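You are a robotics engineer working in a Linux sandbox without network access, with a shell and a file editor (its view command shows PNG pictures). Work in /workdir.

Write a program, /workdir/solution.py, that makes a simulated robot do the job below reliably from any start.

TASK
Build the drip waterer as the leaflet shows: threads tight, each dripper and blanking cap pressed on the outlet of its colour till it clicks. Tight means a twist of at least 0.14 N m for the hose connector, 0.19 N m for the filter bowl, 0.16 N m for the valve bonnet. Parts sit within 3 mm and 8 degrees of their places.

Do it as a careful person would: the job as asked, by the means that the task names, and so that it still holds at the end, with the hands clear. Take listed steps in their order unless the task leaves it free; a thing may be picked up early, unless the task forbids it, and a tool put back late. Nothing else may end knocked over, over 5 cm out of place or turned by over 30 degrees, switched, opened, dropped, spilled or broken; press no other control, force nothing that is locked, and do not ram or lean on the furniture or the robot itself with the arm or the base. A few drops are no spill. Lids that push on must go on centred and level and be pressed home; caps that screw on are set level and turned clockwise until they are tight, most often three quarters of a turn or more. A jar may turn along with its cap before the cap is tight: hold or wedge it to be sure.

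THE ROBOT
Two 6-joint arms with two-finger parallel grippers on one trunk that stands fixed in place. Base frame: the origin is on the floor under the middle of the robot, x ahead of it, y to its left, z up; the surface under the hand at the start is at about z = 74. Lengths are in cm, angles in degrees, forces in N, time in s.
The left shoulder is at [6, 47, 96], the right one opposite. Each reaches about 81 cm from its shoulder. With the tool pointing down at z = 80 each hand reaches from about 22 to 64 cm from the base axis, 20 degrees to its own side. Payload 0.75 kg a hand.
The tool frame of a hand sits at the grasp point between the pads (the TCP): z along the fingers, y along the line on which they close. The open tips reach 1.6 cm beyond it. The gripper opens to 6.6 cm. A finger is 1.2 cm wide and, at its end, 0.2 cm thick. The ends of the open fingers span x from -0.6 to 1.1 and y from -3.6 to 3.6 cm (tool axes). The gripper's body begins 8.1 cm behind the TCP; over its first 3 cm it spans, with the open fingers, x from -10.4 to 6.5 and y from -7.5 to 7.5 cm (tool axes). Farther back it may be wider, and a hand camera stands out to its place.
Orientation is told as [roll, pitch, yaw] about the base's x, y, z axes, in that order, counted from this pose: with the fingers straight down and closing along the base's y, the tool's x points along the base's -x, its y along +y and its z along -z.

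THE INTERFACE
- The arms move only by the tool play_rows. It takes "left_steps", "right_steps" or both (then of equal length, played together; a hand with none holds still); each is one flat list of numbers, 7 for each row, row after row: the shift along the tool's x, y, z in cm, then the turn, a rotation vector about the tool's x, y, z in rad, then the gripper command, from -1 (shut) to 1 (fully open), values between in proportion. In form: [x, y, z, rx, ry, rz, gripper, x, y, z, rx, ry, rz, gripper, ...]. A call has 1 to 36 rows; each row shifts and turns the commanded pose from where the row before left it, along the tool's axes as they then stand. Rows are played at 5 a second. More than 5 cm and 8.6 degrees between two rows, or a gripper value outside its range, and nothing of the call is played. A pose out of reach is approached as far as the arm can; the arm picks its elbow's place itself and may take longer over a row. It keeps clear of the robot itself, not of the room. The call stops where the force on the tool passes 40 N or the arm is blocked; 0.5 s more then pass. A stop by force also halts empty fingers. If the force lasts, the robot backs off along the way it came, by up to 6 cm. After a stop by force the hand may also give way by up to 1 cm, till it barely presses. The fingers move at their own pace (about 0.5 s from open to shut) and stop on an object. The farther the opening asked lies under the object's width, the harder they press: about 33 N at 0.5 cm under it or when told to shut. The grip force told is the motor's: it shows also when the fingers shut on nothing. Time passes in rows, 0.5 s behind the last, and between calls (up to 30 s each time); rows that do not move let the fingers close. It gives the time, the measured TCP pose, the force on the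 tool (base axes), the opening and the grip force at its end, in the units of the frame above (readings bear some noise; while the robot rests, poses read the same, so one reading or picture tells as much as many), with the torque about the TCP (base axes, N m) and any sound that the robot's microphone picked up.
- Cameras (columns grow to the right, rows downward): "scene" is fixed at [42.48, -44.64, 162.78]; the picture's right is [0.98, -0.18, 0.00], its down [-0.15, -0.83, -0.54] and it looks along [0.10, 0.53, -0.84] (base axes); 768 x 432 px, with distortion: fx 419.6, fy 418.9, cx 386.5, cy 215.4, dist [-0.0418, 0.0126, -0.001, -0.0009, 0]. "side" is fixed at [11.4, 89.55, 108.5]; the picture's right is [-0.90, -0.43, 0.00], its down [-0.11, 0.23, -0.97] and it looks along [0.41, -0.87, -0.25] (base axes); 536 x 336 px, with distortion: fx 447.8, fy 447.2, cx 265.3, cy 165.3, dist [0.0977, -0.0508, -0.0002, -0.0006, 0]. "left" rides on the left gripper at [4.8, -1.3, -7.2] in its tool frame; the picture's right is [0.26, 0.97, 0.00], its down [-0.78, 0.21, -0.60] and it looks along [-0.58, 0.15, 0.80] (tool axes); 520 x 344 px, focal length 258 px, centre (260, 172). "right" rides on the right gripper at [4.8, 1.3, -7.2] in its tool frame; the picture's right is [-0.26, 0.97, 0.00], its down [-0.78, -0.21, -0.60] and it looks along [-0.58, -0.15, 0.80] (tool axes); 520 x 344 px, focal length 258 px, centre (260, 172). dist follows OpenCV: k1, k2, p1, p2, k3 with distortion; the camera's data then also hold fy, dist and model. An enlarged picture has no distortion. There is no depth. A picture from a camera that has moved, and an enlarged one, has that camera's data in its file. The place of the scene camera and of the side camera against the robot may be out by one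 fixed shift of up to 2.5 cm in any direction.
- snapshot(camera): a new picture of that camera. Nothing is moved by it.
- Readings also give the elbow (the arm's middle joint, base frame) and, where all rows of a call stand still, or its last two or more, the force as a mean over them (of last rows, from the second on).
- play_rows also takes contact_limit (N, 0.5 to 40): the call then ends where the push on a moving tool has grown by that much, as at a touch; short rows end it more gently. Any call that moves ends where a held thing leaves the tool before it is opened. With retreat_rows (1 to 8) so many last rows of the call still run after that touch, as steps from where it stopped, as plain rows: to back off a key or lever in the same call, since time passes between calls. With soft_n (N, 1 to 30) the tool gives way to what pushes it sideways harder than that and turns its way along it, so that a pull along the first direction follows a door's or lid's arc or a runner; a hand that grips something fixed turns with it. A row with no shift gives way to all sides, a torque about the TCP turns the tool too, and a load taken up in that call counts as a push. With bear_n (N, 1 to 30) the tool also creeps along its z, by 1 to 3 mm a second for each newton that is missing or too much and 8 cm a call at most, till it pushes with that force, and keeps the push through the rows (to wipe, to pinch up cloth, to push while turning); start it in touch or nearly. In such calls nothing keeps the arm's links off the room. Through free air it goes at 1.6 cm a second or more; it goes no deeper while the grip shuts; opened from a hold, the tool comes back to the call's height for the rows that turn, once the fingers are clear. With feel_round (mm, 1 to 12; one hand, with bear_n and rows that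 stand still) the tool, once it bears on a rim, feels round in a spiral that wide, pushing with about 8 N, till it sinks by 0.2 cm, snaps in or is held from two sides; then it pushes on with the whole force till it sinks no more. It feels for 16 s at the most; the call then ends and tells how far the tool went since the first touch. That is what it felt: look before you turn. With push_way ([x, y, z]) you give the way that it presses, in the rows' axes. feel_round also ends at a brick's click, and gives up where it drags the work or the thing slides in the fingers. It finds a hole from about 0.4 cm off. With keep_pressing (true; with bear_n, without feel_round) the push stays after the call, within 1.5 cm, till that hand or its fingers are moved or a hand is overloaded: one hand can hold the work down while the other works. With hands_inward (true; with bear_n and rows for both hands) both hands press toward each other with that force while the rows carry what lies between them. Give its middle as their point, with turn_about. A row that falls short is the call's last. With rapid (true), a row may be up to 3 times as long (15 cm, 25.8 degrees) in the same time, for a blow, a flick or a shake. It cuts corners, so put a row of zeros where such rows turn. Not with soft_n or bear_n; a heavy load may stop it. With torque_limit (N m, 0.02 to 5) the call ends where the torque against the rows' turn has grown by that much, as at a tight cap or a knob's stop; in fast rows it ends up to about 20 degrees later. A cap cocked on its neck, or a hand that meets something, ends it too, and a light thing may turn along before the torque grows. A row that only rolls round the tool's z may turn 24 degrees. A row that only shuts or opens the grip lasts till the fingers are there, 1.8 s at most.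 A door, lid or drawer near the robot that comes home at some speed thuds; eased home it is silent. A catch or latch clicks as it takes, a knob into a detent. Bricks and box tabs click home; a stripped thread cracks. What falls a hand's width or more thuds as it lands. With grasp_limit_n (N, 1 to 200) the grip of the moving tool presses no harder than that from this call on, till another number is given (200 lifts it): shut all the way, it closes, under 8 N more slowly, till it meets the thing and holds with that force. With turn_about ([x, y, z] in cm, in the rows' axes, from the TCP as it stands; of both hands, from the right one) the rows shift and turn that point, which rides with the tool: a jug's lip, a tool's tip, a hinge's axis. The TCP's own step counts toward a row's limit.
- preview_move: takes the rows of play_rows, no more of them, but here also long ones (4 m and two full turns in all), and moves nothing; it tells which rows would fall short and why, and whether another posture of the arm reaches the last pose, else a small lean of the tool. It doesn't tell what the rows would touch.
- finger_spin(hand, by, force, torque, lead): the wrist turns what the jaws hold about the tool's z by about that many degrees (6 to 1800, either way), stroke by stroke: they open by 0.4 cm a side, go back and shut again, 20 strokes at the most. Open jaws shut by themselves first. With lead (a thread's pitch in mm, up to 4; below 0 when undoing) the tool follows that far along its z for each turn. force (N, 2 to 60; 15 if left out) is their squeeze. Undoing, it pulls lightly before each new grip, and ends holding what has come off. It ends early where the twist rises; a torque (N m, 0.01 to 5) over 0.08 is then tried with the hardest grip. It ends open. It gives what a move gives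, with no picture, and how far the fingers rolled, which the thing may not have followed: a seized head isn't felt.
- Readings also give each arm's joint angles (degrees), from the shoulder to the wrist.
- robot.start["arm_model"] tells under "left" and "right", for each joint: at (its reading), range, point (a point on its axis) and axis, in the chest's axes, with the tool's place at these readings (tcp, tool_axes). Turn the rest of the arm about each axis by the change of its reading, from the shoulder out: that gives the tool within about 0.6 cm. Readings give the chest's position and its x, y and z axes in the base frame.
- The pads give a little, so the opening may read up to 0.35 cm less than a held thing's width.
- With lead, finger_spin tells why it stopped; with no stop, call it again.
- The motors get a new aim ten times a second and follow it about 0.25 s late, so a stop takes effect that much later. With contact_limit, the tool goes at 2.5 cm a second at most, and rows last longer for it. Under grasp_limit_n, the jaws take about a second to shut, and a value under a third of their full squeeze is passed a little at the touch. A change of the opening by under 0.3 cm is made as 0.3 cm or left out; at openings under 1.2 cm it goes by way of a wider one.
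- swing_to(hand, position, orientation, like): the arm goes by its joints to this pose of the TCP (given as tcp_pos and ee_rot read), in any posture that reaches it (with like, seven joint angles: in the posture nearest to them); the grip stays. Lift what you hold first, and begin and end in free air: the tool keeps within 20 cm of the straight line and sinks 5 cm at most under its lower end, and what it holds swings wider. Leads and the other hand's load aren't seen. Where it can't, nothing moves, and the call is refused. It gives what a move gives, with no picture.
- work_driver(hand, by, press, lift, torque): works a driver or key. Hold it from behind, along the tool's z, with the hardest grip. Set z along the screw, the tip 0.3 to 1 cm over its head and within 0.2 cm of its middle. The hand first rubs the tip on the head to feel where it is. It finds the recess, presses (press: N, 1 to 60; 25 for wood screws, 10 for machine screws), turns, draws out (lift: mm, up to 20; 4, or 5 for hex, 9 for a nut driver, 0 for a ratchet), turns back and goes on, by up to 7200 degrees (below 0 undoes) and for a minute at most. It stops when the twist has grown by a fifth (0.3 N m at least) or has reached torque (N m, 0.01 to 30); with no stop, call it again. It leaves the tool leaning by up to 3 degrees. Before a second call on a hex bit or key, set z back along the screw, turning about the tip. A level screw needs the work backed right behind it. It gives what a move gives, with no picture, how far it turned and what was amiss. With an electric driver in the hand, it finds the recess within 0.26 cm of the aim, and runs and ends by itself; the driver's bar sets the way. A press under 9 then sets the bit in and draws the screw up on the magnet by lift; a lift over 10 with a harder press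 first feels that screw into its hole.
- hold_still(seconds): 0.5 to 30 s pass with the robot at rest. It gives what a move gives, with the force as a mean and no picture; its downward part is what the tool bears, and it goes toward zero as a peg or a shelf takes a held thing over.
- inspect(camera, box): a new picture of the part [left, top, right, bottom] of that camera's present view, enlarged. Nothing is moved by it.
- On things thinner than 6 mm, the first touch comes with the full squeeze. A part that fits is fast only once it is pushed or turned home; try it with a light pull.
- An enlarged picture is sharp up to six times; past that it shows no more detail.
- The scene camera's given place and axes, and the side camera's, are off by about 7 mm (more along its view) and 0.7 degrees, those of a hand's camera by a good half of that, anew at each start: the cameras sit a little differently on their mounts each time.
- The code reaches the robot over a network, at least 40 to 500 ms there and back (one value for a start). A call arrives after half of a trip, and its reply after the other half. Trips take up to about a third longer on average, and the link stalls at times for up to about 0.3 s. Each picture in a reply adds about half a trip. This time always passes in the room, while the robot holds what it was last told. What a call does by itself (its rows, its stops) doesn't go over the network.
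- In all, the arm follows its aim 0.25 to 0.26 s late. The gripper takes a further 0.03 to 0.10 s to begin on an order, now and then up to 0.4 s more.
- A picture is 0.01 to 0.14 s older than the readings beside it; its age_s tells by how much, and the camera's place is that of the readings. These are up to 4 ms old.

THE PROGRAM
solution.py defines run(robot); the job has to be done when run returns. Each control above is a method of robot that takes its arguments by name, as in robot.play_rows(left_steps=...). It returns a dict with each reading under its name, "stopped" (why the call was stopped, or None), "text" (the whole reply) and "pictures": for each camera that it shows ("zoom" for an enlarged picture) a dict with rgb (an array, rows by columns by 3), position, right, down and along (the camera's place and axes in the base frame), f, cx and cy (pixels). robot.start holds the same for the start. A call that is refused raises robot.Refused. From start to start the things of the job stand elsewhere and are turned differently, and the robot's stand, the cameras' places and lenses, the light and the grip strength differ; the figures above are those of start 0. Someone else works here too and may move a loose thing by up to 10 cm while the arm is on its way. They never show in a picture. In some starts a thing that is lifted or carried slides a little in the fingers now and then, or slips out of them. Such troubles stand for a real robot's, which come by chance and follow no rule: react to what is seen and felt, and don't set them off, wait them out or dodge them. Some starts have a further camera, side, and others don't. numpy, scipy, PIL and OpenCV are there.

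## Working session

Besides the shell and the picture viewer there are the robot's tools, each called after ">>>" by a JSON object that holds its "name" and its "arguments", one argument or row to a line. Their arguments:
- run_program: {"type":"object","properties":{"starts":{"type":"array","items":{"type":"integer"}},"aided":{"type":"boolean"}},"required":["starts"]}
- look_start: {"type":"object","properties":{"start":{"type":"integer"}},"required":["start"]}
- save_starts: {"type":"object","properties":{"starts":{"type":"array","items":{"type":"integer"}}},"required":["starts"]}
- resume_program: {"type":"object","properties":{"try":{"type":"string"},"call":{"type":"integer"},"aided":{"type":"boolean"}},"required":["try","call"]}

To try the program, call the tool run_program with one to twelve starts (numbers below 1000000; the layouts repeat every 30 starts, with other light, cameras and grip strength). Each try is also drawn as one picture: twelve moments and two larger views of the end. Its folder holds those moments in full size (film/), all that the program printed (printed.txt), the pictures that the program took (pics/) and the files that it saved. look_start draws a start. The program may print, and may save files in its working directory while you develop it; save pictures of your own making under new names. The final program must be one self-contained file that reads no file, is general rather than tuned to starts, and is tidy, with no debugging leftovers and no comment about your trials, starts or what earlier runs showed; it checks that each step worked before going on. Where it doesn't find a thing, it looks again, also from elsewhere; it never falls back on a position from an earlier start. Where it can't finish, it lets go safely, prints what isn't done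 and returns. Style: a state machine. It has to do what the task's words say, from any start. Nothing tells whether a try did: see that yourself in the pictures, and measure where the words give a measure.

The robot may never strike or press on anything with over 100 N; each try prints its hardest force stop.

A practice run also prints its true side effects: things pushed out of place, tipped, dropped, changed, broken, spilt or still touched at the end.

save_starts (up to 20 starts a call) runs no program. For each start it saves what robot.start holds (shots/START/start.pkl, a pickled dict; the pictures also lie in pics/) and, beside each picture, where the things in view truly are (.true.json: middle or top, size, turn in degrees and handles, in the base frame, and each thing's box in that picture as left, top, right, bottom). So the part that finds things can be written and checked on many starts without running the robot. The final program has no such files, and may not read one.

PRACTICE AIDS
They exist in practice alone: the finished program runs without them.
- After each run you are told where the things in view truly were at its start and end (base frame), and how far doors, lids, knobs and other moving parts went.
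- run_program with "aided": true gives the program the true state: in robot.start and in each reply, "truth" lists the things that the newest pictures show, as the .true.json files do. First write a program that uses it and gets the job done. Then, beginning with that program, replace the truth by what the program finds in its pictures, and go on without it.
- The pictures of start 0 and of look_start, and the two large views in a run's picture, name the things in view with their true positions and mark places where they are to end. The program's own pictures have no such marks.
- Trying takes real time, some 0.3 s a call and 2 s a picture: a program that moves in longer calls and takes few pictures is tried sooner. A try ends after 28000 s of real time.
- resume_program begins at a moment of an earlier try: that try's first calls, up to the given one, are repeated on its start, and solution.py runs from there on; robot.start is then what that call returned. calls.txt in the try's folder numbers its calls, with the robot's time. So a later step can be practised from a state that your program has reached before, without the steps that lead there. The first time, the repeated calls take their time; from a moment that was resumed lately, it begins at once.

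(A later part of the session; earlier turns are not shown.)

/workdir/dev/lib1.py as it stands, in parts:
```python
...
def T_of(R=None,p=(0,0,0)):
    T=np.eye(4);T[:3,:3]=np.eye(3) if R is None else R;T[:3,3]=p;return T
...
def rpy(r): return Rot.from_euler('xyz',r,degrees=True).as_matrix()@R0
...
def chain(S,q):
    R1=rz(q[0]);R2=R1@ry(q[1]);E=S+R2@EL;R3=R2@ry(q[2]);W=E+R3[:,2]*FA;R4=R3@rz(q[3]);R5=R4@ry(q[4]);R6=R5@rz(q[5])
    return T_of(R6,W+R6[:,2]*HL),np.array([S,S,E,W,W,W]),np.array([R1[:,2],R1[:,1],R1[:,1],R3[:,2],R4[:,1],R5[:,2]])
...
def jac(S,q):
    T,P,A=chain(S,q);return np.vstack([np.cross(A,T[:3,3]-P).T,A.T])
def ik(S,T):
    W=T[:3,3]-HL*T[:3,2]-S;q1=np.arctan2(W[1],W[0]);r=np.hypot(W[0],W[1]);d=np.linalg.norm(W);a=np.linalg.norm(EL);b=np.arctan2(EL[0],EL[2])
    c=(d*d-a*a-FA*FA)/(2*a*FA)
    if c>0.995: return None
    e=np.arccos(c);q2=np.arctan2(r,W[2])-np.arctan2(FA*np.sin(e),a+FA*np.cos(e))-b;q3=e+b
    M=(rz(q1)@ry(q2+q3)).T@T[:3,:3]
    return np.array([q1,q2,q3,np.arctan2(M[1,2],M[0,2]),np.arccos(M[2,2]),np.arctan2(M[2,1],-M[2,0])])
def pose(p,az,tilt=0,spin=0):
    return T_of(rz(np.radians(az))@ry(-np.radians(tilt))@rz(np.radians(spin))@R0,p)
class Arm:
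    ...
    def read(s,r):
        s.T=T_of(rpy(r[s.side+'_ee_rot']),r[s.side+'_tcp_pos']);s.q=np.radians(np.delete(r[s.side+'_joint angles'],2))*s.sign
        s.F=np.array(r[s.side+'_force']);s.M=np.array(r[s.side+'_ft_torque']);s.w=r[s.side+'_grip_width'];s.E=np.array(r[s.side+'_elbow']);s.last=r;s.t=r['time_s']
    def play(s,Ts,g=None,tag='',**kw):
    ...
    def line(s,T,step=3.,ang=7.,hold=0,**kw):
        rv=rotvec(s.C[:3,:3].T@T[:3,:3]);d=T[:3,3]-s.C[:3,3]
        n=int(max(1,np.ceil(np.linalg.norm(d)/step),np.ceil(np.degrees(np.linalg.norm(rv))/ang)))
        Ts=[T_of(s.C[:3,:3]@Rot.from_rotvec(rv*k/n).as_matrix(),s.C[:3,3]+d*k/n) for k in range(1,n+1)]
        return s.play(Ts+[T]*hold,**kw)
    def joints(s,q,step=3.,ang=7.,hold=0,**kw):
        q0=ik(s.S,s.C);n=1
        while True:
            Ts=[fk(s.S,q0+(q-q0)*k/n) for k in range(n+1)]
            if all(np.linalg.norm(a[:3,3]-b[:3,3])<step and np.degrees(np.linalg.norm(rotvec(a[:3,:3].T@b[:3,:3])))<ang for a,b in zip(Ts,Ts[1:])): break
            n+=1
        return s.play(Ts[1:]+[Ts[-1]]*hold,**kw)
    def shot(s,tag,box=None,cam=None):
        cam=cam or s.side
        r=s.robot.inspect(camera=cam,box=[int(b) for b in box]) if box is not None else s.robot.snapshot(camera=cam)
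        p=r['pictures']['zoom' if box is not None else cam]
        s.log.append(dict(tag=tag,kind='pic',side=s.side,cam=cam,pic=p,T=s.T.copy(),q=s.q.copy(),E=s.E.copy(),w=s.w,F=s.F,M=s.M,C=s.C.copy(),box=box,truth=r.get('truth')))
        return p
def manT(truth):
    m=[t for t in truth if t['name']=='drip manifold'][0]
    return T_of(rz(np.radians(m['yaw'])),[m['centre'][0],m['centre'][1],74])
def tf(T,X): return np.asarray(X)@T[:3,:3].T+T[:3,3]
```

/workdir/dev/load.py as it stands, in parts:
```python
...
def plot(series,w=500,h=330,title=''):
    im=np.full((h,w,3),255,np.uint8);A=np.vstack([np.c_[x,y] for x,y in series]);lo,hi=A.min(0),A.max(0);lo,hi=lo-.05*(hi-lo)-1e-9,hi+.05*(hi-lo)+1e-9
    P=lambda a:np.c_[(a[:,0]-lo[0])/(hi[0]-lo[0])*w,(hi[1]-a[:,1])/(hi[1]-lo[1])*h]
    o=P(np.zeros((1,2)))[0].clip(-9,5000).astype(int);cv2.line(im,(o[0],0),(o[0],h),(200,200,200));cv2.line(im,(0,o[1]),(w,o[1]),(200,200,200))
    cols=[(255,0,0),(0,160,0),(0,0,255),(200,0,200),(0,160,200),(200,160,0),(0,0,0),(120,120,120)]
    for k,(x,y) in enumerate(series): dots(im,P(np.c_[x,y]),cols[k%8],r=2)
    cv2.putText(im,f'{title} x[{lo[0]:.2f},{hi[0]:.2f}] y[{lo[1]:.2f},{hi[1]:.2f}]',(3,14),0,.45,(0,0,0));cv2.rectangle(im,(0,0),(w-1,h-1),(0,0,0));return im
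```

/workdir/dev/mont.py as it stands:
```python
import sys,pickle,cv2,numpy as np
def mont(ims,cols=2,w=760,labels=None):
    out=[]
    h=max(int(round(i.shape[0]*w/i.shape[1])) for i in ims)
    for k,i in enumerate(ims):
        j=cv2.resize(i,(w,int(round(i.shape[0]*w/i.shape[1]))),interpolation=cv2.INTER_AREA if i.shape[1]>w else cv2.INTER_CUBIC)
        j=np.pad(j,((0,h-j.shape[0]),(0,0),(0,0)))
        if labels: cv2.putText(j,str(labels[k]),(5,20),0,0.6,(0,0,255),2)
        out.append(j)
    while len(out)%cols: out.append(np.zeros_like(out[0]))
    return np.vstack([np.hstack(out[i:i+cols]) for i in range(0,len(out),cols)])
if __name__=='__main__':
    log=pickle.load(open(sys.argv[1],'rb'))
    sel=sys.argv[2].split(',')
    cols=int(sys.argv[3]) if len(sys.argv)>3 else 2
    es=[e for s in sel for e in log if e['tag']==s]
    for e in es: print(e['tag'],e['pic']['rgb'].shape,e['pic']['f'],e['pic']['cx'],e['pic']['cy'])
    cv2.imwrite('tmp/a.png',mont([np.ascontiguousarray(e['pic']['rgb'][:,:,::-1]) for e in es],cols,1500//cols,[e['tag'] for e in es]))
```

```bash
cd /workdir; python3 -c "
import pickle,numpy as np
s=pickle.load(open('shots/3/start.pkl','rb'))
for k,v in s.items():
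    if k=='pictures':
        for c,p in v.items(): print(c,{a:b for a,b in p.items() if a!='rgb'})
    elif k!='arm_model': print(k,repr(v)[:700])
log=pickle.load(open('runs/008_start0/log.pkl','rb'))
print([e for e in log if e['kind']=='move'][5]['r'])
"; cat runs/008_start0/calls.txt | head -5; ls runs/008_start0; python3 - <<'E'
import json,glob,numpy as np
for s in range(30):
    T={}
    for f in glob.glob(f'/workdir/shots/{s}/pics/*.true.json'):
        d=json.load(open(f))
        for t in (d if isinstance(d,list) else d.get('things',d.get('truth'))):
            T[(t['name'],round(t['centre'][0]))]=t
    m=[t for t in T.values() if t['name']=='drip manifold'][0]
    print(s,'M',np.round(m['centre'][:2]).astype(int),round(m['yaw']),' '.join(f"{t['name'].split()[0][:2]}{t['name'].split()[1][:2]}({t['centre'][0]:.0f},{t['centre'][1]:.0f})" for t in T.values() if t['name']!='drip manifold'))
E
```

```text
stopped None
text 'time_s: 0.0\nleft_tcp_pos: [30.72, 17.61, 106.72]\nleft_ee_rot: [0.5, 0.5, -0.1]\nleft_force: [-0.3, 0.2, 0.4]\nleft_ft_torque: [-0.03, -0.01, 0.04]\nleft_grip_width: 6.6\nleft_gripper_force: 0.0\nleft_joint angles: [49.9, 5.3, 0.0, 82.1, 0.1, 93.3, 49.8]\nleft_elbow: [11.6, 40.3, 125.3]\nright_tcp_pos: [27.7, -8.53, 106.56]\nright_ee_rot: [-0.8, 0.4, 0.1]\nright_force: [0.2, -0.1, 0.5]\nright_ft_torque: [0.04, 0.01, 0.0]\nright_grip_width: 6.6\nright_gripper_force: 0.1\nright_joint angles: [60.6, 17.5, 0.0, 65.3, 0.0, 98.0, 60.5]\nright_elbow: [13.21, -34.2, 122.8]\nchest position: [-0.0, -0.0, 96.01]\nchest axes: [[1.0, 0.0, 0.0], [0.0, 1.0, 0.0], [0.0, 0.0, 1.0]]'
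time_s 0.0
left_tcp_pos [30.72, 17.61, 106.72]
left_ee_rot [0.5, 0.5, -0.1]
left_force [-0.3, 0.2, 0.4]
left_ft_torque [-0.03, -0.01, 0.04]
left_grip_width 6.6
left_gripper_force 0.0
left_joint angles [49.9, 5.3, 0.0, 82.1, 0.1, 93.3, 49.8]
left_elbow [11.6, 40.3, 125.3]
right_tcp_pos [27.7, -8.53, 106.56]
right_ee_rot [-0.8, 0.4, 0.1]
right_force [0.2, -0.1, 0.5]
right_ft_torque [0.04, 0.01, 0.0]
right_grip_width 6.6
right_gripper_force 0.1
right_joint angles [60.6, 17.5, 0.0, 65.3, 0.0, 98.0, 60.5]
right_elbow [13.21, -34.2, 122.8]
chest position [-0.0, -0.0, 96.01]
chest axes [[1.0, 0.0, 0.0], [0.0, 1.0, 0.0], [0.0, 0.0, 1.0]]
scene {'position': array([ 10.73,  80.64, 146.9 ]), 'right': array([-0.8214, -0.5704,  0.    ]), 'down': array([-0.3746,  0.5394, -0.7541]), 'along': array([ 0.4302, -0.6194, -0.6567]), 'f': 507.4, 'cx': 386.5, 'cy': 215.4, 'fy': 506.5, 'dist': array([-0.0418,  0.0126, -0.001 , -0.0009,  0.    ]), 'model': 'radial', 'age_s': 0.109}
right {'position': array([ 22.89,  -7.12, 113.95]), 'right': array([ 0.256 ,  0.9666, -0.0138]), 'down': array([ 0.7794, -0.1979,  0.5945]), 'along': array([ 0.5718, -0.1629, -0.8041]), 'f': 258.1, 'cx': 260.0, 'cy': 172.0, 'age_s': 0.09}
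left {'position': array([ 25.91,  16.16, 113.89]), 'right': array([-0.2534,  0.9673,  0.0108]), 'down': array([0.7811, 0.198 , 0.5923]), 'along': array([ 0.5707,  0.1585, -0.8057]), 'f': 258.1, 'cx': 260.0, 'cy': 172.0, 'age_s': 0.109}
side {'position': array([ 11.77, -70.9 , 117.9 ]), 'right': array([ 0.9032, -0.4291,  0.    ]), 'down': array([-0.1502, -0.3161, -0.9368]), 'along': array([ 0.402 ,  0.8461, -0.3499]), 'f': 447.8, 'cx': 265.3, 'cy': 165.3, 'fy': 447.2, 'dist': array([ 0.0977, -0.0508, -0.0002, -0.0006,  0.    ]), 'model': 'radial', 'age_s': 0.114}
{'stopped': None, 'text': "time_s: 22.7\nleft_tcp_pos: [49.88, 24.75, 87.98]\nleft_ee_rot: [-0.6, 0.0, -20.3]\nleft_force: [-9.7, 4.4, -0.3]\nleft_mean force: [-9.08, 4.52, -0.84]\nleft_ft_torque: [-0.18, -0.21, 0.04]\nleft_grip_width: 6.58\nleft_gripper_force: 0.0\nleft_joint angles: [26.7, 32.1, 0.0, 77.9, 0.6, 69.9, 6.1]\nleft_elbow: [24.79, 37.59, 118.32]\nright_tcp_pos: [24.93, -35.09, 109.94]\nright_ee_rot: [0.6, 0.1, 0.0]\nright_force: [2.4, 2.5, 1.2]\nright_mean force: [3.01, 1.8, 1.05]\nright_ft_torque: [0.02, -0.04, -0.02]\nright_grip_width: 6.61\nright_gripper_force: 0.2\nright_joint angles: [31.6, -25.2, 0.0, 107.1, 0.6, 98.0, 31.7]\nright_elbow: [-0.31, -50.89, 125.71]\nleft joints allow a turn about the tool's z of: [180.0, -160.0]\nchest position: [0.01, 0.0, 95.99]\nchest axes: [[1.0, 0.0, 0.0], [0.0, 1.0, 0.0], [0.0, 0.0, 1.0]]", 'time_s': 22.7, 'left_tcp_pos': [49.88, 24.75, 87.98], 'left_ee_rot': [-0.6, 0.0, -20.3], 'left_force': [-9.7, 4.4, -0.3], 'left_mean force': [-9.08, 4.52, -0.84], 'left_ft_torque': [-0.18, -0.21, 0.04], 'left_grip_width': 6.58, 'left_gripper_force': 0.0, 'left_joint angles': [26.7, 32.1, 0.0, 77.9, 0.6, 69.9, 6.1], 'left_elbow': [24.79, 37.59, 118.32], 'right_tcp_pos':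 [24.93, -35.09, 109.94], 'right_ee_rot': [0.6, 0.1, 0.0], 'right_force': [2.4, 2.5, 1.2], 'right_mean force': [3.01, 1.8, 1.05], 'right_ft_torque': [0.02, -0.04, -0.02], 'right_grip_width': 6.61, 'right_gripper_force': 0.2, 'right_joint angles': [31.6, -25.2, 0.0, 107.1, 0.6, 98.0, 31.7], 'right_elbow': [-0.31, -50.89, 125.71], "left joints allow a turn about the tool's z of": [180.0, -160.0], 'chest position': [0.01, 0.0, 95.99], 'chest axes': [[1.0, 0.0, 0.0], [0.0, 1.0, 0.0], [0.0, 0.0, 1.0]]}
1 2.7 s play_rows
2 7.2 s play_rows
3 7.6 s inspect
4 11.8 s play_rows
5 12.2 s inspect
calls.txt
film
film.png
log.pkl
pics
printed.txt
solution.py
0 M [60 11] -96 fisc(62,34) vapi(46,31) vasp(51,36) fibo(41,46) vabo(52,50) hoco(45,23) bldr(64,-18) yedr(51,-18) grdr(56,-22) redr(43,-10) blca(58,-16) blca(61,-30)
1 M [53 12] -106 fisc(61,35) vapi(70,36) vasp(56,44) fibo(40,49) vabo(72,50) hoco(38,29) bldr(62,-10) yedr(54,-10) grdr(64,-29) redr(48,-15) blca(53,-16) blca(51,-22)
2 M [51 10] -89 fisc(37,36) vapi(67,32) vasp(54,42) fibo(53,50) vabo(65,52) hoco(47,37) bldr(59,-22) yedr(48,-13) grdr(48,-28) redr(42,-11) blca(56,-17) blca(55,-31)
3 M [57 12] -96 fisc(40,42) vapi(68,37) vasp(49,45) fibo(45,52) vabo(67,54) hoco(40,31) bldr(55,-10) yedr(59,-20) grdr(46,-24) redr(42,-10) blca(52,-18) blca(63,-30)
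4 M [60  9] -74 fisc(62,47) vapi(56,38) vasp(46,38) fibo(42,48) vabo(56,53) hoco(56,32) bldr(51,-19) yedr(41,-17) grdr(50,-30) redr(46,-12) blca(51,-14) blca(67,-28)
5 M [55 17] -101 fisc(49,54) vapi(55,45) vasp(56,40) fibo(52,64) vabo(61,61) hoco(45,46) bldr(65,-5) yedr(39,1) grdr(62,-24) redr(37,-6) blca(50,-4) blca(56,-21)
6 M [55 10] -86 fisc(47,32) vapi(59,34) vasp(54,37) fibo(43,46) vabo(63,43) hoco(41,25) bldr(59,-26) yedr(42,-14) grdr(51,-33) redr(53,-18) blca(60,-12) blca(61,-19)
7 M [59 11] -85 fisc(48,38) vapi(69,33) vasp(63,41) fibo(39,50) vabo(46,54) hoco(58,33) bldr(72,-16) yedr(41,-9) grdr(62,-27) redr(62,-20) blca(50,-14) blca(53,-23)
8 M [56  9] -88 fisc(63,46) vapi(55,36) vasp(46,37) fibo(38,50) vabo(55,54) hoco(43,30) bldr(44,-22) yedr(39,-5) grdr(52,-28) redr(62,-25) blca(62,-15) blca(57,-26)
9 M [51  8] -111 fisc(49,31) vapi(58,29) vasp(55,35) fibo(53,50) vabo(66,42) hoco(64,32) bldr(62,-24) yedr(40,-15) grdr(52,-17) redr(42,-21) blca(60,-20) blca(58,-36)
10 M [57 10] -102 fisc(51,41) vapi(55,35) vasp(50,31) fibo(42,54) vabo(56,55) hoco(44,33) bldr(63,-13) yedr(46,-12) grdr(44,-24) redr(50,-22) blca(55,-36)
11 M [58  7] -65 fisc(63,33) vapi(56,30) vasp(51,45) fibo(47,51) vabo(56,54) hoco(40,33) bldr(66,-25) yedr(47,-16) grdr(61,-19) redr(59,-26) blca(52,-16) blca(54,-28)
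12 M [52  8] -80 fisc(44,40) vapi(61,39) vasp(55,42) fibo(47,50) vabo(64,49) hoco(57,33) bldr(58,-22) yedr(38,-12) grdr(44,-22) redr(54,-21) blca(58,-13) blca(69,-29)
13 M [55 17] -85 fisc(51,52) vapi(67,44) vasp(63,45) fibo(43,53) vabo(64,52) hoco(53,43) bldr(59,-16) yedr(39,0) grdr(40,-12) redr(46,-4) blca(54,-4) blca(53,-23)
14 M [60  9] -88 fisc(46,43) vapi(54,33) vasp(51,43) fibo(48,52) vabo(64,42) hoco(40,33) bldr(63,-21) yedr(40,-5) grdr(50,-18) redr(52,-27) blca(46,-11) blca(52,-22)
15 M [52  8] -70 fisc(53,32) vapi(59,38) vasp(63,41) fibo(42,50) vabo(66,48) hoco(49,37) bldr(62,-17) yedr(52,-18) grdr(53,-30) redr(58,-27) blca(57,-15) blca(48,-22)
16 M [52 12] -92 fisc(39,32) vapi(65,35) vasp(56,44) fibo(43,38) vabo(48,50) hoco(57,37) bldr(50,-10) yedr(38,-7) grdr(40,-18) redr(59,-11) blca(57,-18) blca(60,-25)
17 M [57 10] -98 fisc(42,41) vapi(64,38) vasp(53,40) fibo(42,52) vabo(50,51) hoco(41,26) bldr(63,-13) yedr(52,-18) grdr(60,-25) redr(39,-12) blca(46,-16) blca(69,-18)
18 M [61 17] -66 fisc(57,57) vapi(58,39) vasp(49,44) fibo(38,62) vabo(68,57) hoco(55,44) bldr(64,-10) yedr(38,5) grdr(41,-9) redr(51,-14) blca(56,-5) blca(55,-23)
19 M [52 13] -79 fisc(37,39) vapi(69,32) vasp(50,34) fibo(52,52) vabo(69,40) hoco(45,35) bldr(46,-17) yedr(41,-13) grdr(59,-22) redr(49,-28) blca(61,-10) blca(55,-35)
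20 M [58  6] -100 fisc(50,35) vapi(59,29) vasp(61,42) fibo(42,40) vabo(64,47) hoco(42,30) bldr(66,-23) yedr(37,-12) grdr(41,-18) redr(61,-26) blca(60,-16) blca(71,-28)
21 M [58 10] -96 fisc(57,42) vapi(68,34) vasp(60,31) fibo(54,49) vabo(77,52) hoco(44,32) bldr(50,-18) yedr(57,-16) grdr(48,-25) redr(64,-24) blca(62,-17) blca(58,-23)
22 M [53  6] -111 fisc(47,31) vapi(60,31) vasp(60,41) fibo(40,40) vabo(60,49) hoco(39,34) bldr(66,-26) yedr(49,-15) grdr(50,-32) redr(53,-22) blca(62,-29)
23 M [60 10] -105 fisc(50,39) vapi(57,38) vasp(59,45) fibo(64,43) vabo(55,54) hoco(42,36) bldr(45,-11) yedr(37,-9) grdr(60,-24) redr(62,-17) blca(64,-12) blca(56,-30)
24 M [55 13] -115 fisc(44,36) vapi(63,34) vasp(68,34) fibo(64,42) vabo(54,48) hoco(56,36) bldr(55,-20) yedr(37,-8) grdr(48,-18) redr(61,-11) blca(66,-10) blca(57,-32)
25 M [50 13] -106 fisc(47,40) vapi(63,38) vasp(55,40) fibo(39,42) vabo(52,49) hoco(55,35) bldr(45,-13) yedr(40,-16) grdr(48,-30) redr(54,-26) blca(59,-14) blca(67,-22)
26 M [49 15] -86 fisc(55,41) vapi(63,41) vasp(53,51) fibo(40,55) vabo(68,55) hoco(36,28) bldr(64,-15) yedr(36,-4) grdr(40,-15) redr(49,-12) blca(57,-12) blca(52,-21)
27 M [54 17] -65 fisc(47,41) vapi(70,29) vasp(54,50) fibo(45,48) vabo(70,59) hoco(62,42) bldr(67,-18) yedr(46,-5) grdr(45,-21) redr(59,-13) blca(58,-8) blca(55,-27)
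28 M [49  7] -100 fisc(52,39) vapi(56,29) vasp(61,35) fibo(64,41) vabo(55,49) hoco(45,30) bldr(64,-17) yedr(63,-10) grdr(52,-28) redr(53,-22) blca(54,-14) blca(59,-34)
29 M [50 14] -94 fisc(46,44) vapi(62,38) vasp(70,38) fibo(42,52) vabo(73,45) hoco(56,36) bldr(65,-18) yedr(43,-11) grdr(53,-30) redr(49,-23) blca(60,-18) blca(70,-19)
```

```bash
cd /workdir; sed -n '/^def run/,$p' runs/006_start2/solution.py; cat tmp/t6.py; python3 -c "
import pickle,numpy as np
s=pickle.load(open('shots/3/start.pkl','rb'))
print(s['arm_model']['left'])"
```

```text
def run(robot):
    log=[];rng=np.random.default_rng(int(robot.start['left_tcp_pos'][0]*100))
    L=Arm(robot,'left',log); Rr=Arm(robot,'right',log)
    M=manT(robot.start['truth'])
    Rr.line(pose([25,-35,110],0)); L.line(pose([25,35,110],0))
    for A,home in ((L,[25,35,110]),(Rr,[25,-35,110])):
        for g in (1,0.5,0,-0.4,-0.7,-1,1):
            A.line(A.C,g=g,hold=2);A.shot(f'{A.side}g{g}')
        n=0
        while n<26:
            tgt=tf(M,[rng.uniform(-10,6) if A is L else rng.uniform(3,12),rng.uniform(-3,1),4])
            az=np.degrees(np.arctan2(*(tgt-A.S)[1::-1]))+rng.uniform(-25,25)
            T=pose([0,0,0],az,rng.choice([0,0,rng.uniform(-10,35)]),rng.choice([rng.uniform(-30,30),rng.uniform(-130,130)]))
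            look=T[:3,:3]@np.array([-0.33,0.1*(1 if A is L else -1),0.94]);cam=tgt-look*rng.uniform(20,40)
            T[:3,3]=cam-T[:3,:3]@[4.8,0,-7.2]
            q=ik(A.S,T)
            if q is None or T[2,3]<88 or T[2,3]>108 or abs(q[5])>2.8 or q[4]>2.1 or q[2]<np.radians(30) or T[0,3]>60: continue
            if min(fk(A.S,ik(A.S,A.C)*(1-t)+q*t)[2,3] for t in np.linspace(0,1,9))<87: continue
            A.joints(q,hold=3,tag=f'c{n}');A.shot(f'{A.side}{n}');n+=1
        A.joints(ik(A.S,pose(home,0)))
    pickle.dump(log,open('log.pkl','wb'))
exec(open('dev/load.py').read())
def hide(p,Tct,w):
    for s in (-1,1):
        H=[(x,s*(w/2+y),z) for x,y,z in [(.4,0,1.6),(-.4,0,1.6),(.4,.25,1.6),(1.6,0,-2.5),(1.6,2.6,-2.5),(-1,0,-4),(-1,4,-4),(1.5,0,-5.5),(1.5,4,-5.5)]]
        p.hide(apply(Tct,H),.02)
out={};ims=[];lab=[]
for s in (28,25,2,16):
    log=pickle.load(open(f'runs/006_start{s}/log.pkl','rb'));out[s]=[]
    M=manT([e for e in log if e['kind']=='pic'][10]['truth'])
    for e in log:
        if e['kind']!='pic' or 'g' in e['tag'][4:].replace('ght','')[:2]: continue
        p=Picture(e['pic']);hide(p,inverse(p.pose)@e['T'],e['w'])
        G=inverse(p.pose)@M;cov=np.diag([1.,1,1,.05,.05,.05])**2
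        t=time.time();S=search_manifold(p,G,cov,[]);t1=time.time();T,info,m,n=fit_manifold([p],G,cov,[],S)
        Tt=M@inverse(T)@inverse(p.pose)@e['T']
        d=pose_step(inverse(e['T'])@Tt);sd=np.sqrt(np.diag(np.linalg.inv(info+1e-9*np.eye(6))))
        out[s].append(dict(e=e,T=T,info=info,m=m,n=n,M=M))
        if s==28: print(e['tag'],m,n,Tt[:3,3]-e['T'][:3,3],turn_vector(Tt[:3,:3]@e['T'][:3,:3].T)/DEG,sd[:3],sd[3:]/DEG,'%.2f %.2f'%(t1-t,time.time()-t1))
        if m<.6*n or len(ims)<2:
            im=bgr(p);im[p.hidden>0,0]=120;dots(im,p.project(apply(T,LINE_POINTS)),(0,0,255));dots(im,p.project(apply(T,plate_outline(inverse(T)[:3,3],[])[0])),(0,255,0));ims.append(im);lab.append(f"{s} {e['tag']} {m}/{n}")
print(len(ims),lab)
cv2.imwrite('tmp/a.png',mont(ims[:9],3,500,lab))
for s in out:
    for o in out[s]: o['e']={k:v for k,v in o['e'].items() if k!='pic'}|dict(cam=Picture(o['e']['pic']).pose)
pickle.dump(out,open('tmp/cal.pkl','wb'))
{'at': [49.9, 5.29, 0.0, 82.09, 0.08, 93.35, 49.75], 'range': [[-175.0, 175.0], [-104.0, 70.0], [0.0, 0.0], [2.0, 178.0], [-175.0, 175.0], [-105.0, 126.0], [-175.0, 175.0]], 'point': [[6.0, 47.0, -4.8], [6.0, 47.0, 0.0], [6.0, 47.0, 0.0], [11.6, 40.35, 29.32], [24.47, 25.07, 30.24], [30.9, 17.43, 30.7], [30.81, 17.52, 20.23]], 'axis': [[0.0, 0.0, -1.0], [0.7649, 0.6441, 0.0], [0.0, 0.0, 0.0], [0.7649, 0.6441, 0.0], [-0.6434, 0.7641, -0.0459], [0.765, 0.6441, -0.0014], [0.0091, -0.0087, 0.9999]], 'slides': [False, False, False, False, False, False, False], 'tcp': [30.73, 17.6, 10.73], 'tool_axes': [[-1.0, 0.0019, 0.0083], [0.002, 1.0, 0.0087], [-0.0083, 0.0087, -0.9999]]}
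```

```bash
cd /workdir; rm -f tmp/a.png; python3 - <<'E'
import sys;sys.path.insert(0,'dev')
from mont import mont
import cv2
ims=[cv2.imread(f'shots/{s}/pics/000_scene.png') for s in range(0,30,2)][:12]
cv2.imwrite('tmp/a.png',mont(ims,3,520,list(range(0,30,2))))
E
```

```text
(no output)
```

View /workdir/tmp/a.png

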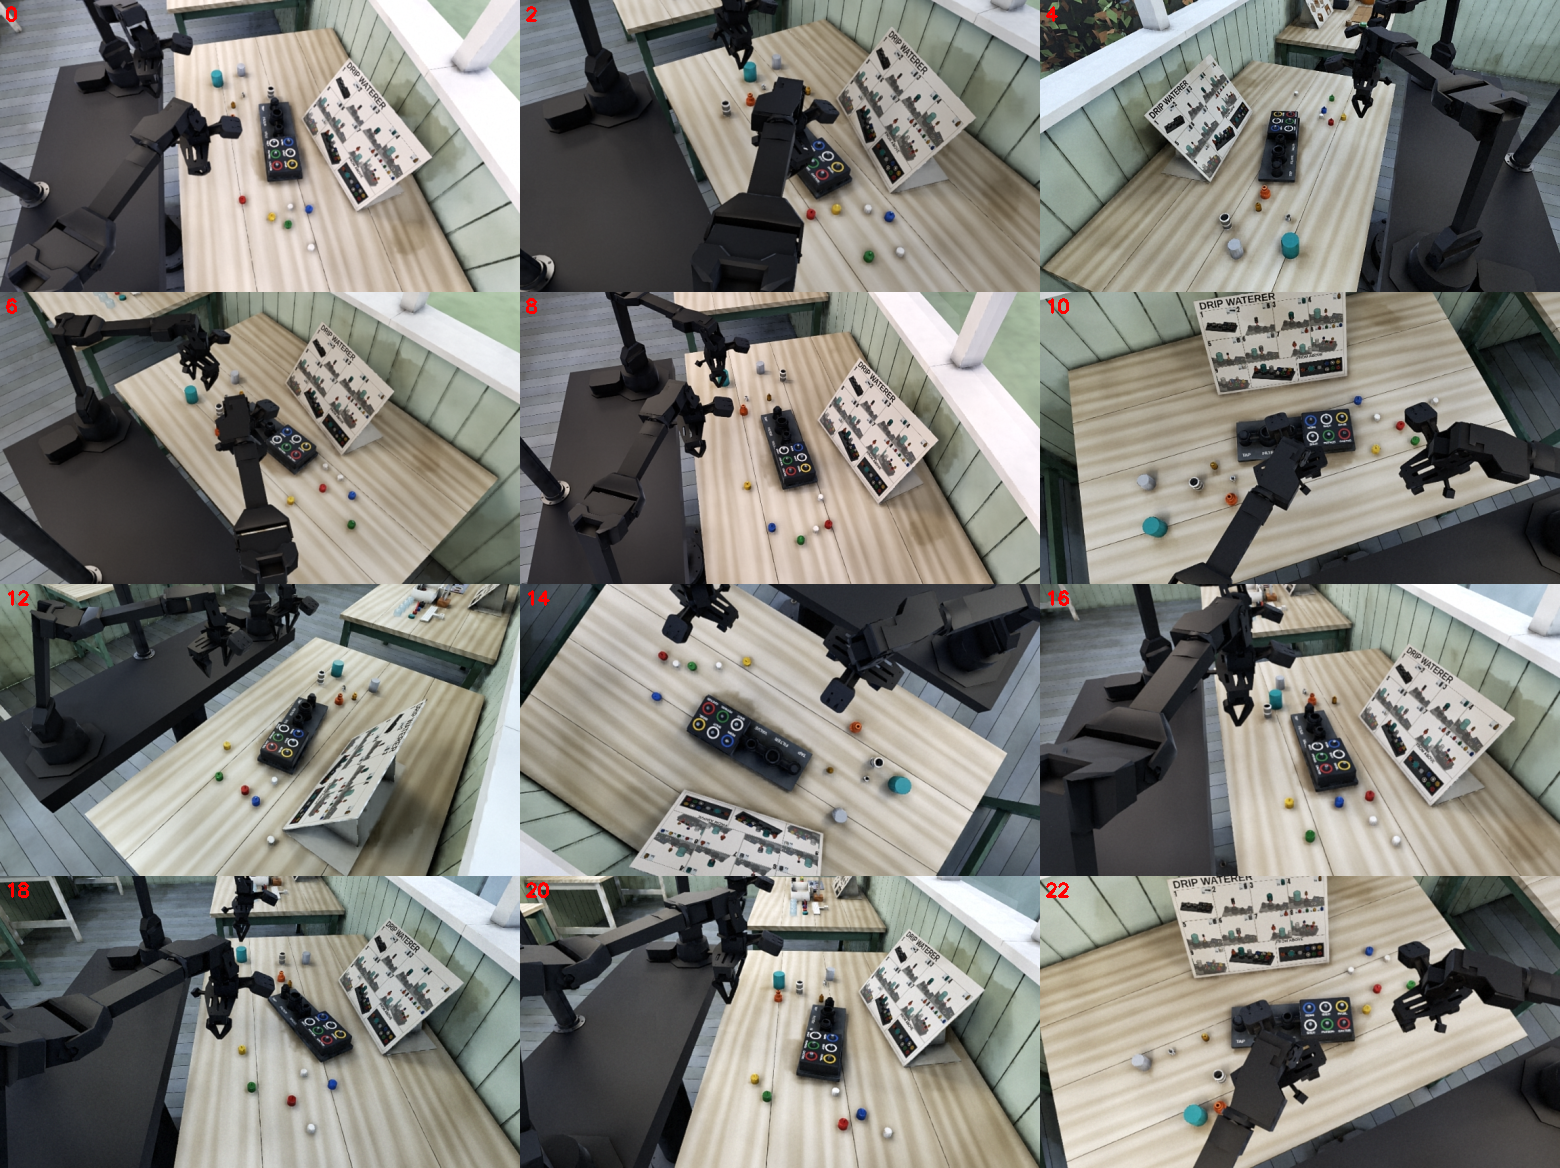

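```bash
cd /workdir; cat dev/lib1.py > solution.py; cat >> solution.py <<'E'
VERBOSE=True
def run(robot):
    log=[]
    try: main(robot,log)
    finally: pickle.dump(log,open('log.pkl','wb'))
def short(r): return {k:v for k,v in r.items() if not k.startswith(('left','right','chest','pictures','truth','text'))},[l for l in r['text'].split('\n') if not l.startswith(('left_','right_','chest','time'))]
def main(robot,log):
    L=Arm(robot,'left',log); Rr=Arm(robot,'right',log)
    M=manT(robot.start['truth'])
    print(short(robot.preview_move(left_steps=[0,0,0,0,0,0,1])))
    print(short(robot.preview_move(left_steps=[-60,0,0,0,0,0,1])))
    Rr.line(pose([25,-35,110],0))
    yaw=np.degrees(np.arctan2(M[1,0],M[0,0]))
    p=tf(M,[-14.8,0,12])
    L.joints(ik(L.S,pose(p,yaw+90,0,0)),hold=2);L.shot('above')
    L.line(pose(p-[0,0,7.5],yaw+90),step=1,contact_limit=10);L.shot('down')
    L.play([L.C]*3,g=-1,tag='grip')
    for k in range(3):
        L.line(T_of(L.C[:3,:3],L.C[:3,3]+[-2,0,0]),step=.5,tag='pull');L.shot('pull',cam='scene');print([t for t in L.log[-1]['truth'] if 'manif' in t['name']])
    for k in range(3):
        L.line(T_of(L.C[:3,:3],L.C[:3,3]+[0,2,0]),step=.5,tag='pull');L.shot('pull',cam='scene');print([t for t in L.log[-1]['truth'] if 'manif' in t['name']])
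    L.play([L.C]*3,g=1,tag='open')
    L.line(T_of(L.C[:3,:3],L.C[:3,3]+[0,0,10]),tag='up')
    L.line(pose([35,40,80],0),g=-1,tag='over table')
    L.line(pose([35,40,73],0),step=.5,contact_limit=5,tag='touch');print(short(L.last))
    print(short(robot.preview_move(left_steps=[0,0,0,0,0,0,1])))
    L.play([L.C]*3,tag='rest')
    L.line(pose([35,40,83],0),tag='up')
E
```

```text
(no output)
```

>>> {"name": "run_program", "arguments": {
  "starts": [2],
  "aided": true
}}

```text
start 2: the program ran to its end; ended at 30 s after 27 calls; force stops 0; side effects: none; picture: runs/009_start2/film.png
truly, at the start (base frame, cm): drip manifold middle [51.2, 9.6, 77.5], turned -89.0 degrees; filter screen middle [37.4, 35.7, 76.6], turned -84.0 degrees; valve piston middle [67.4, 31.6, 75.7], turned -56.0 degrees; valve spring middle [54.5, 41.6, 75.0], turned -55.0 degrees; filter bowl middle [52.9, 49.8, 77.1], turned -105.0 degrees; valve bonnet middle [65.1, 51.5, 76.5], turned -92.0 degrees; hose connector middle [46.9, 36.9, 76.1], turned -118.0 degrees; blue dripper middle [59.4, -22.1, 75.5], turned -108.0 degrees; yellow dripper middle [48.2, -13.4, 75.5], turned -118.0 degrees; green dripper middle [47.6, -28.2, 75.5], turned -120.0 degrees; red dripper middle [41.5, -11.4, 75.5], turned -67.0 degrees; blanking cap middle [55.8, -17.4, 74.9], turned -102.0 degrees; blanking cap middle [55.2, -31.1, 74.9], turned -73.0 degrees
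truly, at the end (base frame, cm): drip manifold middle [47.6, 13.1, 77.5], turned -79.0 degrees; filter screen middle [37.4, 35.7, 76.6], turned -84.0 degrees; valve piston middle [67.4, 31.6, 75.7], turned -56.0 degrees; valve spring middle [54.5, 41.6, 75.0], turned -55.0 degrees; filter bowl middle [52.9, 49.8, 77.1], turned -105.0 degrees; valve bonnet middle [65.1, 51.5, 76.5], turned -92.0 degrees; hose connector middle [46.9, 36.9, 76.1], turned -118.0 degrees; blue dripper middle [59.4, -22.1, 75.5], turned -108.0 degrees; yellow dripper middle [48.2, -13.4, 75.5], turned -118.0 degrees; green dripper middle [47.6, -28.2, 75.5], turned -120.0 degrees; red dripper middle [41.5, -11.4, 75.5], turned -67.0 degrees; blanking cap middle [55.8, -17.4, 74.9], turned -102.0 degrees; blanking cap middle [55.2, -31.1, 74.9], turned -73.0 degrees
.0], 'yaw': -87.0, 'tilt': 0, 'foot_top_z': [74.0, 81.0]}]
left pull t 13.2 cmd [46.94 24.4  78.5 ] [0. 0. 1.] err [1.54 0.54 2.97] [-0.15 -1.81  1.3 ] F [19.5 -3.1 -0.1] [-0.09 -0.08  0.16] w 2.07  []
[{'name': 'drip manifold', 'centre': [49.8, 9.7, 77.5], 'size': [35.0, 12.5, 7.0], 'yaw': -84.0, 'tilt': 0, 'foot_top_z': [74.0, 81.0]}]
left pull t 14.7 cmd [44.94 24.4  78.5 ] [0. 0. 1.] err [1.53 0.53 2.95] [-0.15 -1.8   1.1 ] F [17.8 -2.7  0.4] [-0.06 -0.08  0.15] w 2.06  []
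[{'name': 'drip manifold', 'centre': [48.8, 9.8, 77.5], 'size': [35.0, 12.5, 7.0], 'yaw': -80.0, 'tilt': 0, 'foot_top_z': [74.0, 81.0]}]
left pull t 16.1 cmd [44.94 26.4  78.5 ] [0. 0. 1.] err [ 0.7  -1.38  2.96] [-1.16 -1.63  0.58] F [ 18.7 -15.3  -0.5] [0.57 0.13 0.28] w 2.06  []
[{'name': 'drip manifold', 'centre': [48.4, 10.0, 77.5], 'size': [35.0, 12.5, 7.0], 'yaw': -79.0, 'tilt': 0, 'foot_top_z': [74.0, 81.0]}]
left pull t 17.6 cmd [44.94 28.4  78.5 ] [0. 0. 1.] err [ 0.11 -2.29  2.98] [-1.69 -0.82 -0.71] F [ 10.3 -19.5  -0.6] [0.15 0.14 0.09] w 2.07  []
[{'name': 'drip manifold', 'centre': [47.9, 11.1, 77.5], 'size': [35.0, 12.5, 7.0], 'yaw': -78.0, 'tilt': 0, 'foot_top_z': [74.0, 81.0]}]
left pull t 19.1 cmd [44.94 30.4  78.5 ] [0. 0. 1.] err [-0.04 -2.71  2.97] [-2.   -0.81 -1.41] F [  6.4 -19.5  -0.5] [ 0.21 -0.03  0.15] w 2.09  []
[{'name': 'drip manifold', 'centre': [47.6, 12.8, 77.5], 'size': [35.0, 12.5, 7.0], 'yaw': -79.0, 'tilt': 0, 'foot_top_z': [74.0, 81.0]}]
left open t 20.7 cmd [44.94 30.4  78.5 ] [0. 0. 1.] err [ 0.45 -0.66  2.92] [-0.79 -0.61 -0.4 ] F [ 3.8 -2.8  0.2] [-0.14  0.   -0.04] w 6.59  []
left up t 22.1 cmd [44.94 30.4  88.5 ] [0. 0. 1.] err [-0.21 -0.28  1.76] [-0.01  0.9  -0.6 ] F [-1.2  0.1 -4.8] [-0.11 -0.15 -0.01] w 6.59  []
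left over table t 23.8 cmd [35. 40. 80.] [-0.  0.  0.] err [ 0.55 -0.51  2.53] [-0.7  0.  -0.3] F [ 7.5 -2.7 -2.5] [0.   0.12 0.05] w 0.0  []
left touch t 27.2 cmd [35. 40. 73.] [ 0.  0. -0.] err [ 0.99 -0.51  3.37] [-1.   -1.6  -0.21] F [3.5 0.2 3.9] [ 0.09  0.16 -0.03] w 0.0  []
({'stopped': None, 'time_s': 27.2}, ["left joints allow a turn about the tool's z of: [180.0, -160.0]"])
({'stopped': None, 'every row is in reach': ''}, ['every row is in reach'])
left rest t 28.4 cmd [35. 40. 73.] [ 0.  0. -0.] err [ 0.95 -0.5   3.33] [-0.9  -1.5  -0.21] F [1.8 0.4 4. ] [ 0.06  0.17 -0.03] w 0.0  []
left up t 29.8 cmd [35. 40. 83.] [0. 0. 0.] err [-0.06 -0.29  2.16] [-0.6  0.5 -0.5] F [-1.3  1.4 -5. ] [-0.03 -0.13  0.04] w 0.0  []
```

```bash
cd /workdir; head -12 runs/009_start2/printed.txt | cut -c1-900; rm -f tmp/a.png; python3 dev/mont.py runs/009_start2/log.pkl above,down 2
```

```text
({'stopped': None, 'every row is in reach': ''}, ['every row is in reach'])
({'stopped': None}, ['left hand would fall short: row 1 (row 1: the arm is stretched; short by 44.9 cm and 0.0 degrees; no clear posture reaches the last pose from here)'])
right  t 2.9 cmd [ 25. -35. 110.] [-0.  0.  0.] err [ 0.24  0.26 -0.13] [ 0.4 -0.4  0.1] F [5.8 3.9 4. ] [ 0.08 -0.25 -0.01] w 6.59  []
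left  t 5.5 cmd [50.94 24.4  86.  ] [0. 0. 1.] err [-0.34 -0.12  0.15] [ 0.09  0.5  -0.1 ] F [-11.7   6.3   0.3] [0.05 0.21 0.04] w 6.59  []
left  t 8.7 cmd [50.94 24.4  78.5 ] [0. 0. 1.] err [ 0.31 -0.35  2.93] [-0.49 -0.61 -0.6 ] F [-2.1  0.7  3.1] [-0.27 -0.12 -0.15] w 6.58 stopped in row 7 (left hand): the force on the tool changed by as much as was asked; the commanded pose now lies on the row's line, as far along as the tool got ["stopped in row 7 (left hand): the force on the tool changed by as much as was asked; the commanded pose now lies on the row's line, as far along as the tool got"]
left grip t 10.4 cmd [50.94 24.4  78.5 ] [0. 0. 1.] err [0.51 0.4  2.95] [ 0.11 -0.4   0.2 ] F [-3.5  6.3  2.5] [-0.41 -0.02 -0.02] w 2.07  []
left pull t 11.8 cmd [48.94 24.4  78.5 ] [0. 0. 1.] err [1.44 0.5  2.97] [-0.15 -1.71  1.4 ] F [18.9 -3.3  1.5] [-0.06  0.03  0.14] w 2.09  []
[{'name': 'drip manifold', 'centre': [50.8, 9.6, 77.5], 'size': [35.0, 12.5, 7.0], 'yaw': -87.0, 'tilt': 0, 'foot_top_z': [74.0, 81.0]}]
left pull t 13.2 cmd [46.94 24.4  78.5 ] [0. 0. 1.] err [1.54 0.54 2.97] [-0.15 -1.81  1.3 ] F [19.5 -3.1 -0.1] [-0.09 -0.08  0.16] w 2.07  []
[{'name': 'drip manifold', 'centre': [49.8, 9.7, 77.5], 'size': [35.0, 12.5, 7.0], 'yaw': -84.0, 'tilt': 0, 'foot_top_z': [74.0, 81.0]}]
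left pull t 14.7 cmd [44.94 24.4  78.5 ] [0. 0. 1.] err [1.53 0.53 2.95] [-0.15 -1.8   1.1 ] F [17.8 -2.7  0.4] [-0.06 -0.08  0.15] w 2.06  []
[{'name': 'drip manifold', 'centre': [48.8, 9.8, 77.5], 'size': [35.0, 12.5, 7.0], 'yaw': -80.0, 'tilt': 0, 'foot_top_z': [74.0, 81.0]}]
above (344, 520, 3) 258.1 260.0 172.0
down (344, 520, 3) 258.1 260.0 172.0
```

```bash
cd /workdir; cat > tmp/t10.py <<'E'
exec(open('dev/load.py').read())
import lib1
from lib1 import fk,chain,jac,ik,rpy,T_of
def grav(S,q):
    T,P,A=chain(S,q)
    ms=[(1,(P[1]+P[2])/2,.8),(2,(P[2]+P[3])/2,.7),(5,T[:3,3]-12*T[:3,2]-1.0*T[:3,0],1.0)]
    return np.array([sum(A[j]@np.cross(c-P[j],-9.81*m*UP) for k,c,m in ms if k>=j) for j in range(6)])/100
ser=[[] for j in range(6)]
for f in ('008_start0','006_start2','006_start28','006_start16'):
    log=pickle.load(open(f'runs/{f}/log.pkl','rb'));D=[]
    for e in log:
        if e['kind']!='move' or e['side']!='left': continue
        r=e['r'];S=np.array([6,47,96.]);T=T_of(rpy(r['left_ee_rot']),r['left_tcp_pos']);q=ik(S,T);a=ik(S,e['C'])
        tau=jac(S,q).T@np.concatenate([np.array(r['left_force'])/100,r['left_ft_torque']])
        D.append(np.concatenate([(a-q)/DEG,tau]))
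    D=np.array(D)
    for j in range(6):
        ser[j].append((D[:,j],D[:,6+j]));p=np.polyfit(D[:,j],D[:,6+j],1);print(f,j,p,'res',np.std(np.polyval(p,D[:,j])-D[:,6+j]).round(3),'sd',D[:,j].std().round(2))
cv2.imwrite('tmp/a.png',mont([plot(s,title=f'j{j}') for j,s in enumerate(ser)],3,500))
E
rm -f tmp/a.png; python3 tmp/t10.py
```

```text
008_start0 0 [-0.25  0.01] res 0.253 sd 0.13
008_start0 1 [-0.72 -0.09] res 0.824 sd 0.86
008_start0 2 [-3.25  0.33] res 1.597 sd 0.25
008_start0 3 [-0.09  0.06] res 0.108 sd 0.2
008_start0 4 [-0.7  -0.05] res 1.15 sd 0.24
008_start0 5 [-0.04 -0.01] res 0.03 sd 0.25
006_start2 0 [-0.63  0.11] res 0.258 sd 0.2
006_start2 1 [0.56 0.99] res 1.211 sd 0.88
006_start2 2 [-4.26 -0.15] res 2.539 sd 0.49
006_start2 3 [ 0.   -0.01] res 0.139 sd 0.15
006_start2 4 [-1.15 -0.06] res 2.33 sd 0.28
006_start2 5 [-0.05  0.01] res 0.025 sd 0.2
006_start28 0 [-0.33 -0.03] res 0.233 sd 0.17
006_start28 1 [0.86 0.88] res 0.607 sd 0.92
006_start28 2 [-3.12  0.03] res 2.539 sd 0.53
006_start28 3 [-0.04  0.02] res 0.11 sd 0.13
006_start28 4 [ 0.93 -0.15] res 2.298 sd 0.34
006_start28 5 [-0.05 -0.01] res 0.031 sd 0.26
006_start16 0 [-0.32 -0.07] res 0.284 sd 0.16
006_start16 1 [0.52 0.7 ] res 1.057 sd 0.95
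006_start16 2 [-3.11  0.2 ] res 2.451 sd 0.54
006_start16 3 [-0.03  0.02] res 0.117 sd 0.17
006_start16 4 [-0.62 -0.62] res 2.197 sd 0.35
006_start16 5 [-0.05 -0.01] res 0.033 sd 0.42
```

```bash
cd /workdir; cat > tmp/t10.py <<'E'
exec(open('dev/load.py').read())
import lib1
from lib1 import fk,chain,jac,ik,rpy,T_of
def grav(S,q):
    T,P,A=chain(S,q)
    ms=[(1,(P[1]+P[2])/2,.8),(2,(P[2]+P[3])/2,.7),(5,T[:3,3]-12*T[:3,2]-1.0*T[:3,0],1.0)]
    return np.array([sum(A[j]@np.cross(c-P[j],-9.81*m*UP) for k,c,m in ms if k>=j) for j in range(6)])/100
ser=[[] for j in range(6)]
for f in ('008_start0','006_start2','006_start28','006_start16'):
    log=pickle.load(open(f'runs/{f}/log.pkl','rb'));A=[];b=[];A2=[];b2=[];D=[]
    for e in log:
        if e['kind']!='move' or e['side']!='left': continue
        r=e['r'];S=np.array([6,47,96.]);T=T_of(rpy(r['left_ee_rot']),r['left_tcp_pos']);q=ik(S,T);a=ik(S,e['C']);lag=(a-q)/DEG
        J=jac(S,q);J[:3]/=100;F=np.array(r['left_force']);M=np.array(r['left_ft_torque']);g=grav(S,q)
        P=np.linalg.pinv(J[:3].T);A.append(np.hstack([P*lag,P[:,:3],(P*g)[:,1:3]]));b.append(F)
        t3=J[:3,:3].T@F;D.append(np.concatenate([lag,t3,J[3:,3:].T@M]))
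    A=np.vstack(A);b=np.concatenate(b);x=np.linalg.lstsq(A,b,rcond=None)[0];print(f,x,np.std(A@x-b),np.std(b))
    D=np.array(D)
    for j in range(6): ser[j].append((D[:,j],D[:,6+j]))
cv2.imwrite('tmp/a.png',mont([plot(s,title=f'j{j}') for j,s in enumerate(ser)],3,500))
E
rm -f tmp/a.png; python3 tmp/t10.py
```

```text
008_start0 [ -0.31  -1.79  -3.94  -0.03  -2.17  -0.     0.02  -1.18 -13.97   0.04   3.77] 2.77875404079927 3.801489490738931
006_start2 [ -0.58  -1.49  -9.86  -2.82 -11.43  -0.    -0.05  -2.31  -1.67   0.33   0.32] 4.14449642656673 7.364970716221053
006_start28 [-0.42 -2.02 -9.41 -0.57 -7.08 -0.    0.    0.23 27.82 -0.02 -6.9 ] 4.8234434963837955 7.2974618020812185
006_start16 [-0.94 -1.52 -8.24 -1.49 -7.61  0.    0.14 -0.99 12.25  0.09 -2.8 ] 4.291872526335599 7.089789150890288
```

```bash
cd /workdir; cat > tmp/t10.py <<'E'
exec(open('dev/load.py').read())
import lib1
from lib1 import fk,chain,jac,ik,rpy,T_of
def grav(S,q):
    T,P,A=chain(S,q)
    ms=[(1,(P[1]+P[2])/2,.8),(2,(P[2]+P[3])/2,.7),(5,T[:3,3]-12*T[:3,2]-1.0*T[:3,0],1.0)]
    return np.array([sum(A[j]@np.cross(c-P[j],-9.81*m*UP) for k,c,m in ms if k>=j) for j in range(6)])/100
ser=[[] for j in range(6)]
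for f in ('006_start25','006_start2','006_start28','006_start16'):
  log=pickle.load(open(f'runs/{f}/log.pkl','rb'))
  for side in ('left','right'):
    D=[];prev=None;S=np.array([6,47 if side=='left' else -47,96.])
    for e in log:
        if e['kind']!='move' or e['side']!=side: continue
        r=e['r'];T=T_of(rpy(r[side+'_ee_rot']),r[side+'_tcp_pos']);q=ik(S,T);a=ik(S,e['C']);lag=(a-q)/DEG
        if prev is not None and e['tag'].startswith('c'): D.append(np.concatenate([lag,(a-prev)/DEG,grav(S,q)]))
        prev=a
    D=np.array(D);s=''
    for j in range(6):
        k=np.abs(D[:,6+j])>2.5;sg=np.sign(D[k,6+j]);g=D[k,12+j];l=D[k,j]
        s+=' | %5.2f±%.2f %5.2f±%.2f'%(l[sg>0].mean(),l[sg>0].std(),l[sg<0].mean(),l[sg<0].std())
        ser[j].append((np.c_[g,sg],l))
    print(f[4:],side[0],s)
ims=[]
for j in range(6):
    X=np.vstack([a for a,b in ser[j]]);y=np.concatenate([b for a,b in ser[j]])
    ims.append(plot([(X[X[:,1]==s,0],y[X[:,1]==s]) for s in (1,-1)],title=f'j{j}'))
    print(j,[np.polyfit(X[X[:,1]==s,0]+1e-3*np.random.rand((X[:,1]==s).sum()),y[X[:,1]==s],1) for s in (1,-1)])
cv2.imwrite('tmp/a.png',mont(ims,3,500))
E
rm -f tmp/a.png; python3 tmp/t10.py
```

```text
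start25 l  |  0.06±0.11 -0.15±0.12 |  0.63±0.33 -1.05±0.43 |  0.08±0.20 -0.66±0.48 |  0.16±0.23  0.25±0.29 |  0.22±0.31 -0.10±0.26 | -0.00±0.35 -0.25±0.18
start25 r  |  0.11±0.11 -0.19±0.07 |  0.59±0.31 -1.30±0.38 |  0.55±0.32 -0.19±0.55 |  0.22±0.17 -0.00±0.13 | -0.09±0.32 -0.41±0.26 |  0.10±0.20 -0.20±0.21
start2 l  |  0.22±0.10 -0.12±0.05 |  0.43±0.27 -1.60±0.30 |  0.41±0.17 -0.37±0.48 | -0.10±0.18 -0.36±0.17 |  0.04±0.24 -0.24±0.26 |  0.30±0.20 -0.00±0.16
start2 r  |  0.15±0.10  0.00±0.14 |  0.64±0.21 -1.43±0.32 |  0.38±0.25 -0.27±0.37 | -0.10±0.35 -0.14±0.22 |  0.14±0.20 -0.39±0.23 |  0.32±0.25  0.02±0.39
start28 l  |  0.14±0.05 -0.12±0.09 |  0.25±0.38 -1.69±0.31 |  0.39±0.22 -0.18±0.74 |  0.20±0.06  0.04±0.12 |  0.13±0.24 -0.32±0.18 |  0.18±0.12 -0.14±0.18
start28 r  |  0.10±0.08 -0.13±0.05 |  0.34±0.26 -1.25±0.37 |  0.34±0.24 -0.14±0.44 | -0.08±0.12  0.04±0.22 |  0.10±0.31 -0.25±0.21 |  0.13±0.27 -0.23±0.12
start16 l  |  0.02±0.04 -0.15±0.06 |  0.18±0.38 -1.82±0.41 |  0.71±0.35 -0.07±0.67 |  0.48±0.24  0.57±0.24 | -0.04±0.33 -0.36±0.27 |  0.14±0.33 -0.50±0.30
start16 r  |  0.16±0.10  0.00±0.11 |  0.67±0.13 -1.64±0.24 |  0.46±0.23 -0.27±0.24 | -0.14±0.23 -0.30±0.29 | -0.05±0.25 -0.43±0.19 |  0.35±0.19  0.07±0.32
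0 [array([-9.97,  0.13]), array([27.1 , -0.12])]
1 [array([-0.23,  2.49]), array([-0.3 ,  0.67])]
2 [array([-0.12,  0.9 ]), array([-0.77,  2.86])]
3 [array([0.65, 0.07]), array([ 0.53, -0.08])]
4 [array([0.1 , 0.04]), array([ 0.1 , -0.34])]
5 [array([-2.16,  0.19]), array([ 1.02, -0.13])]
```

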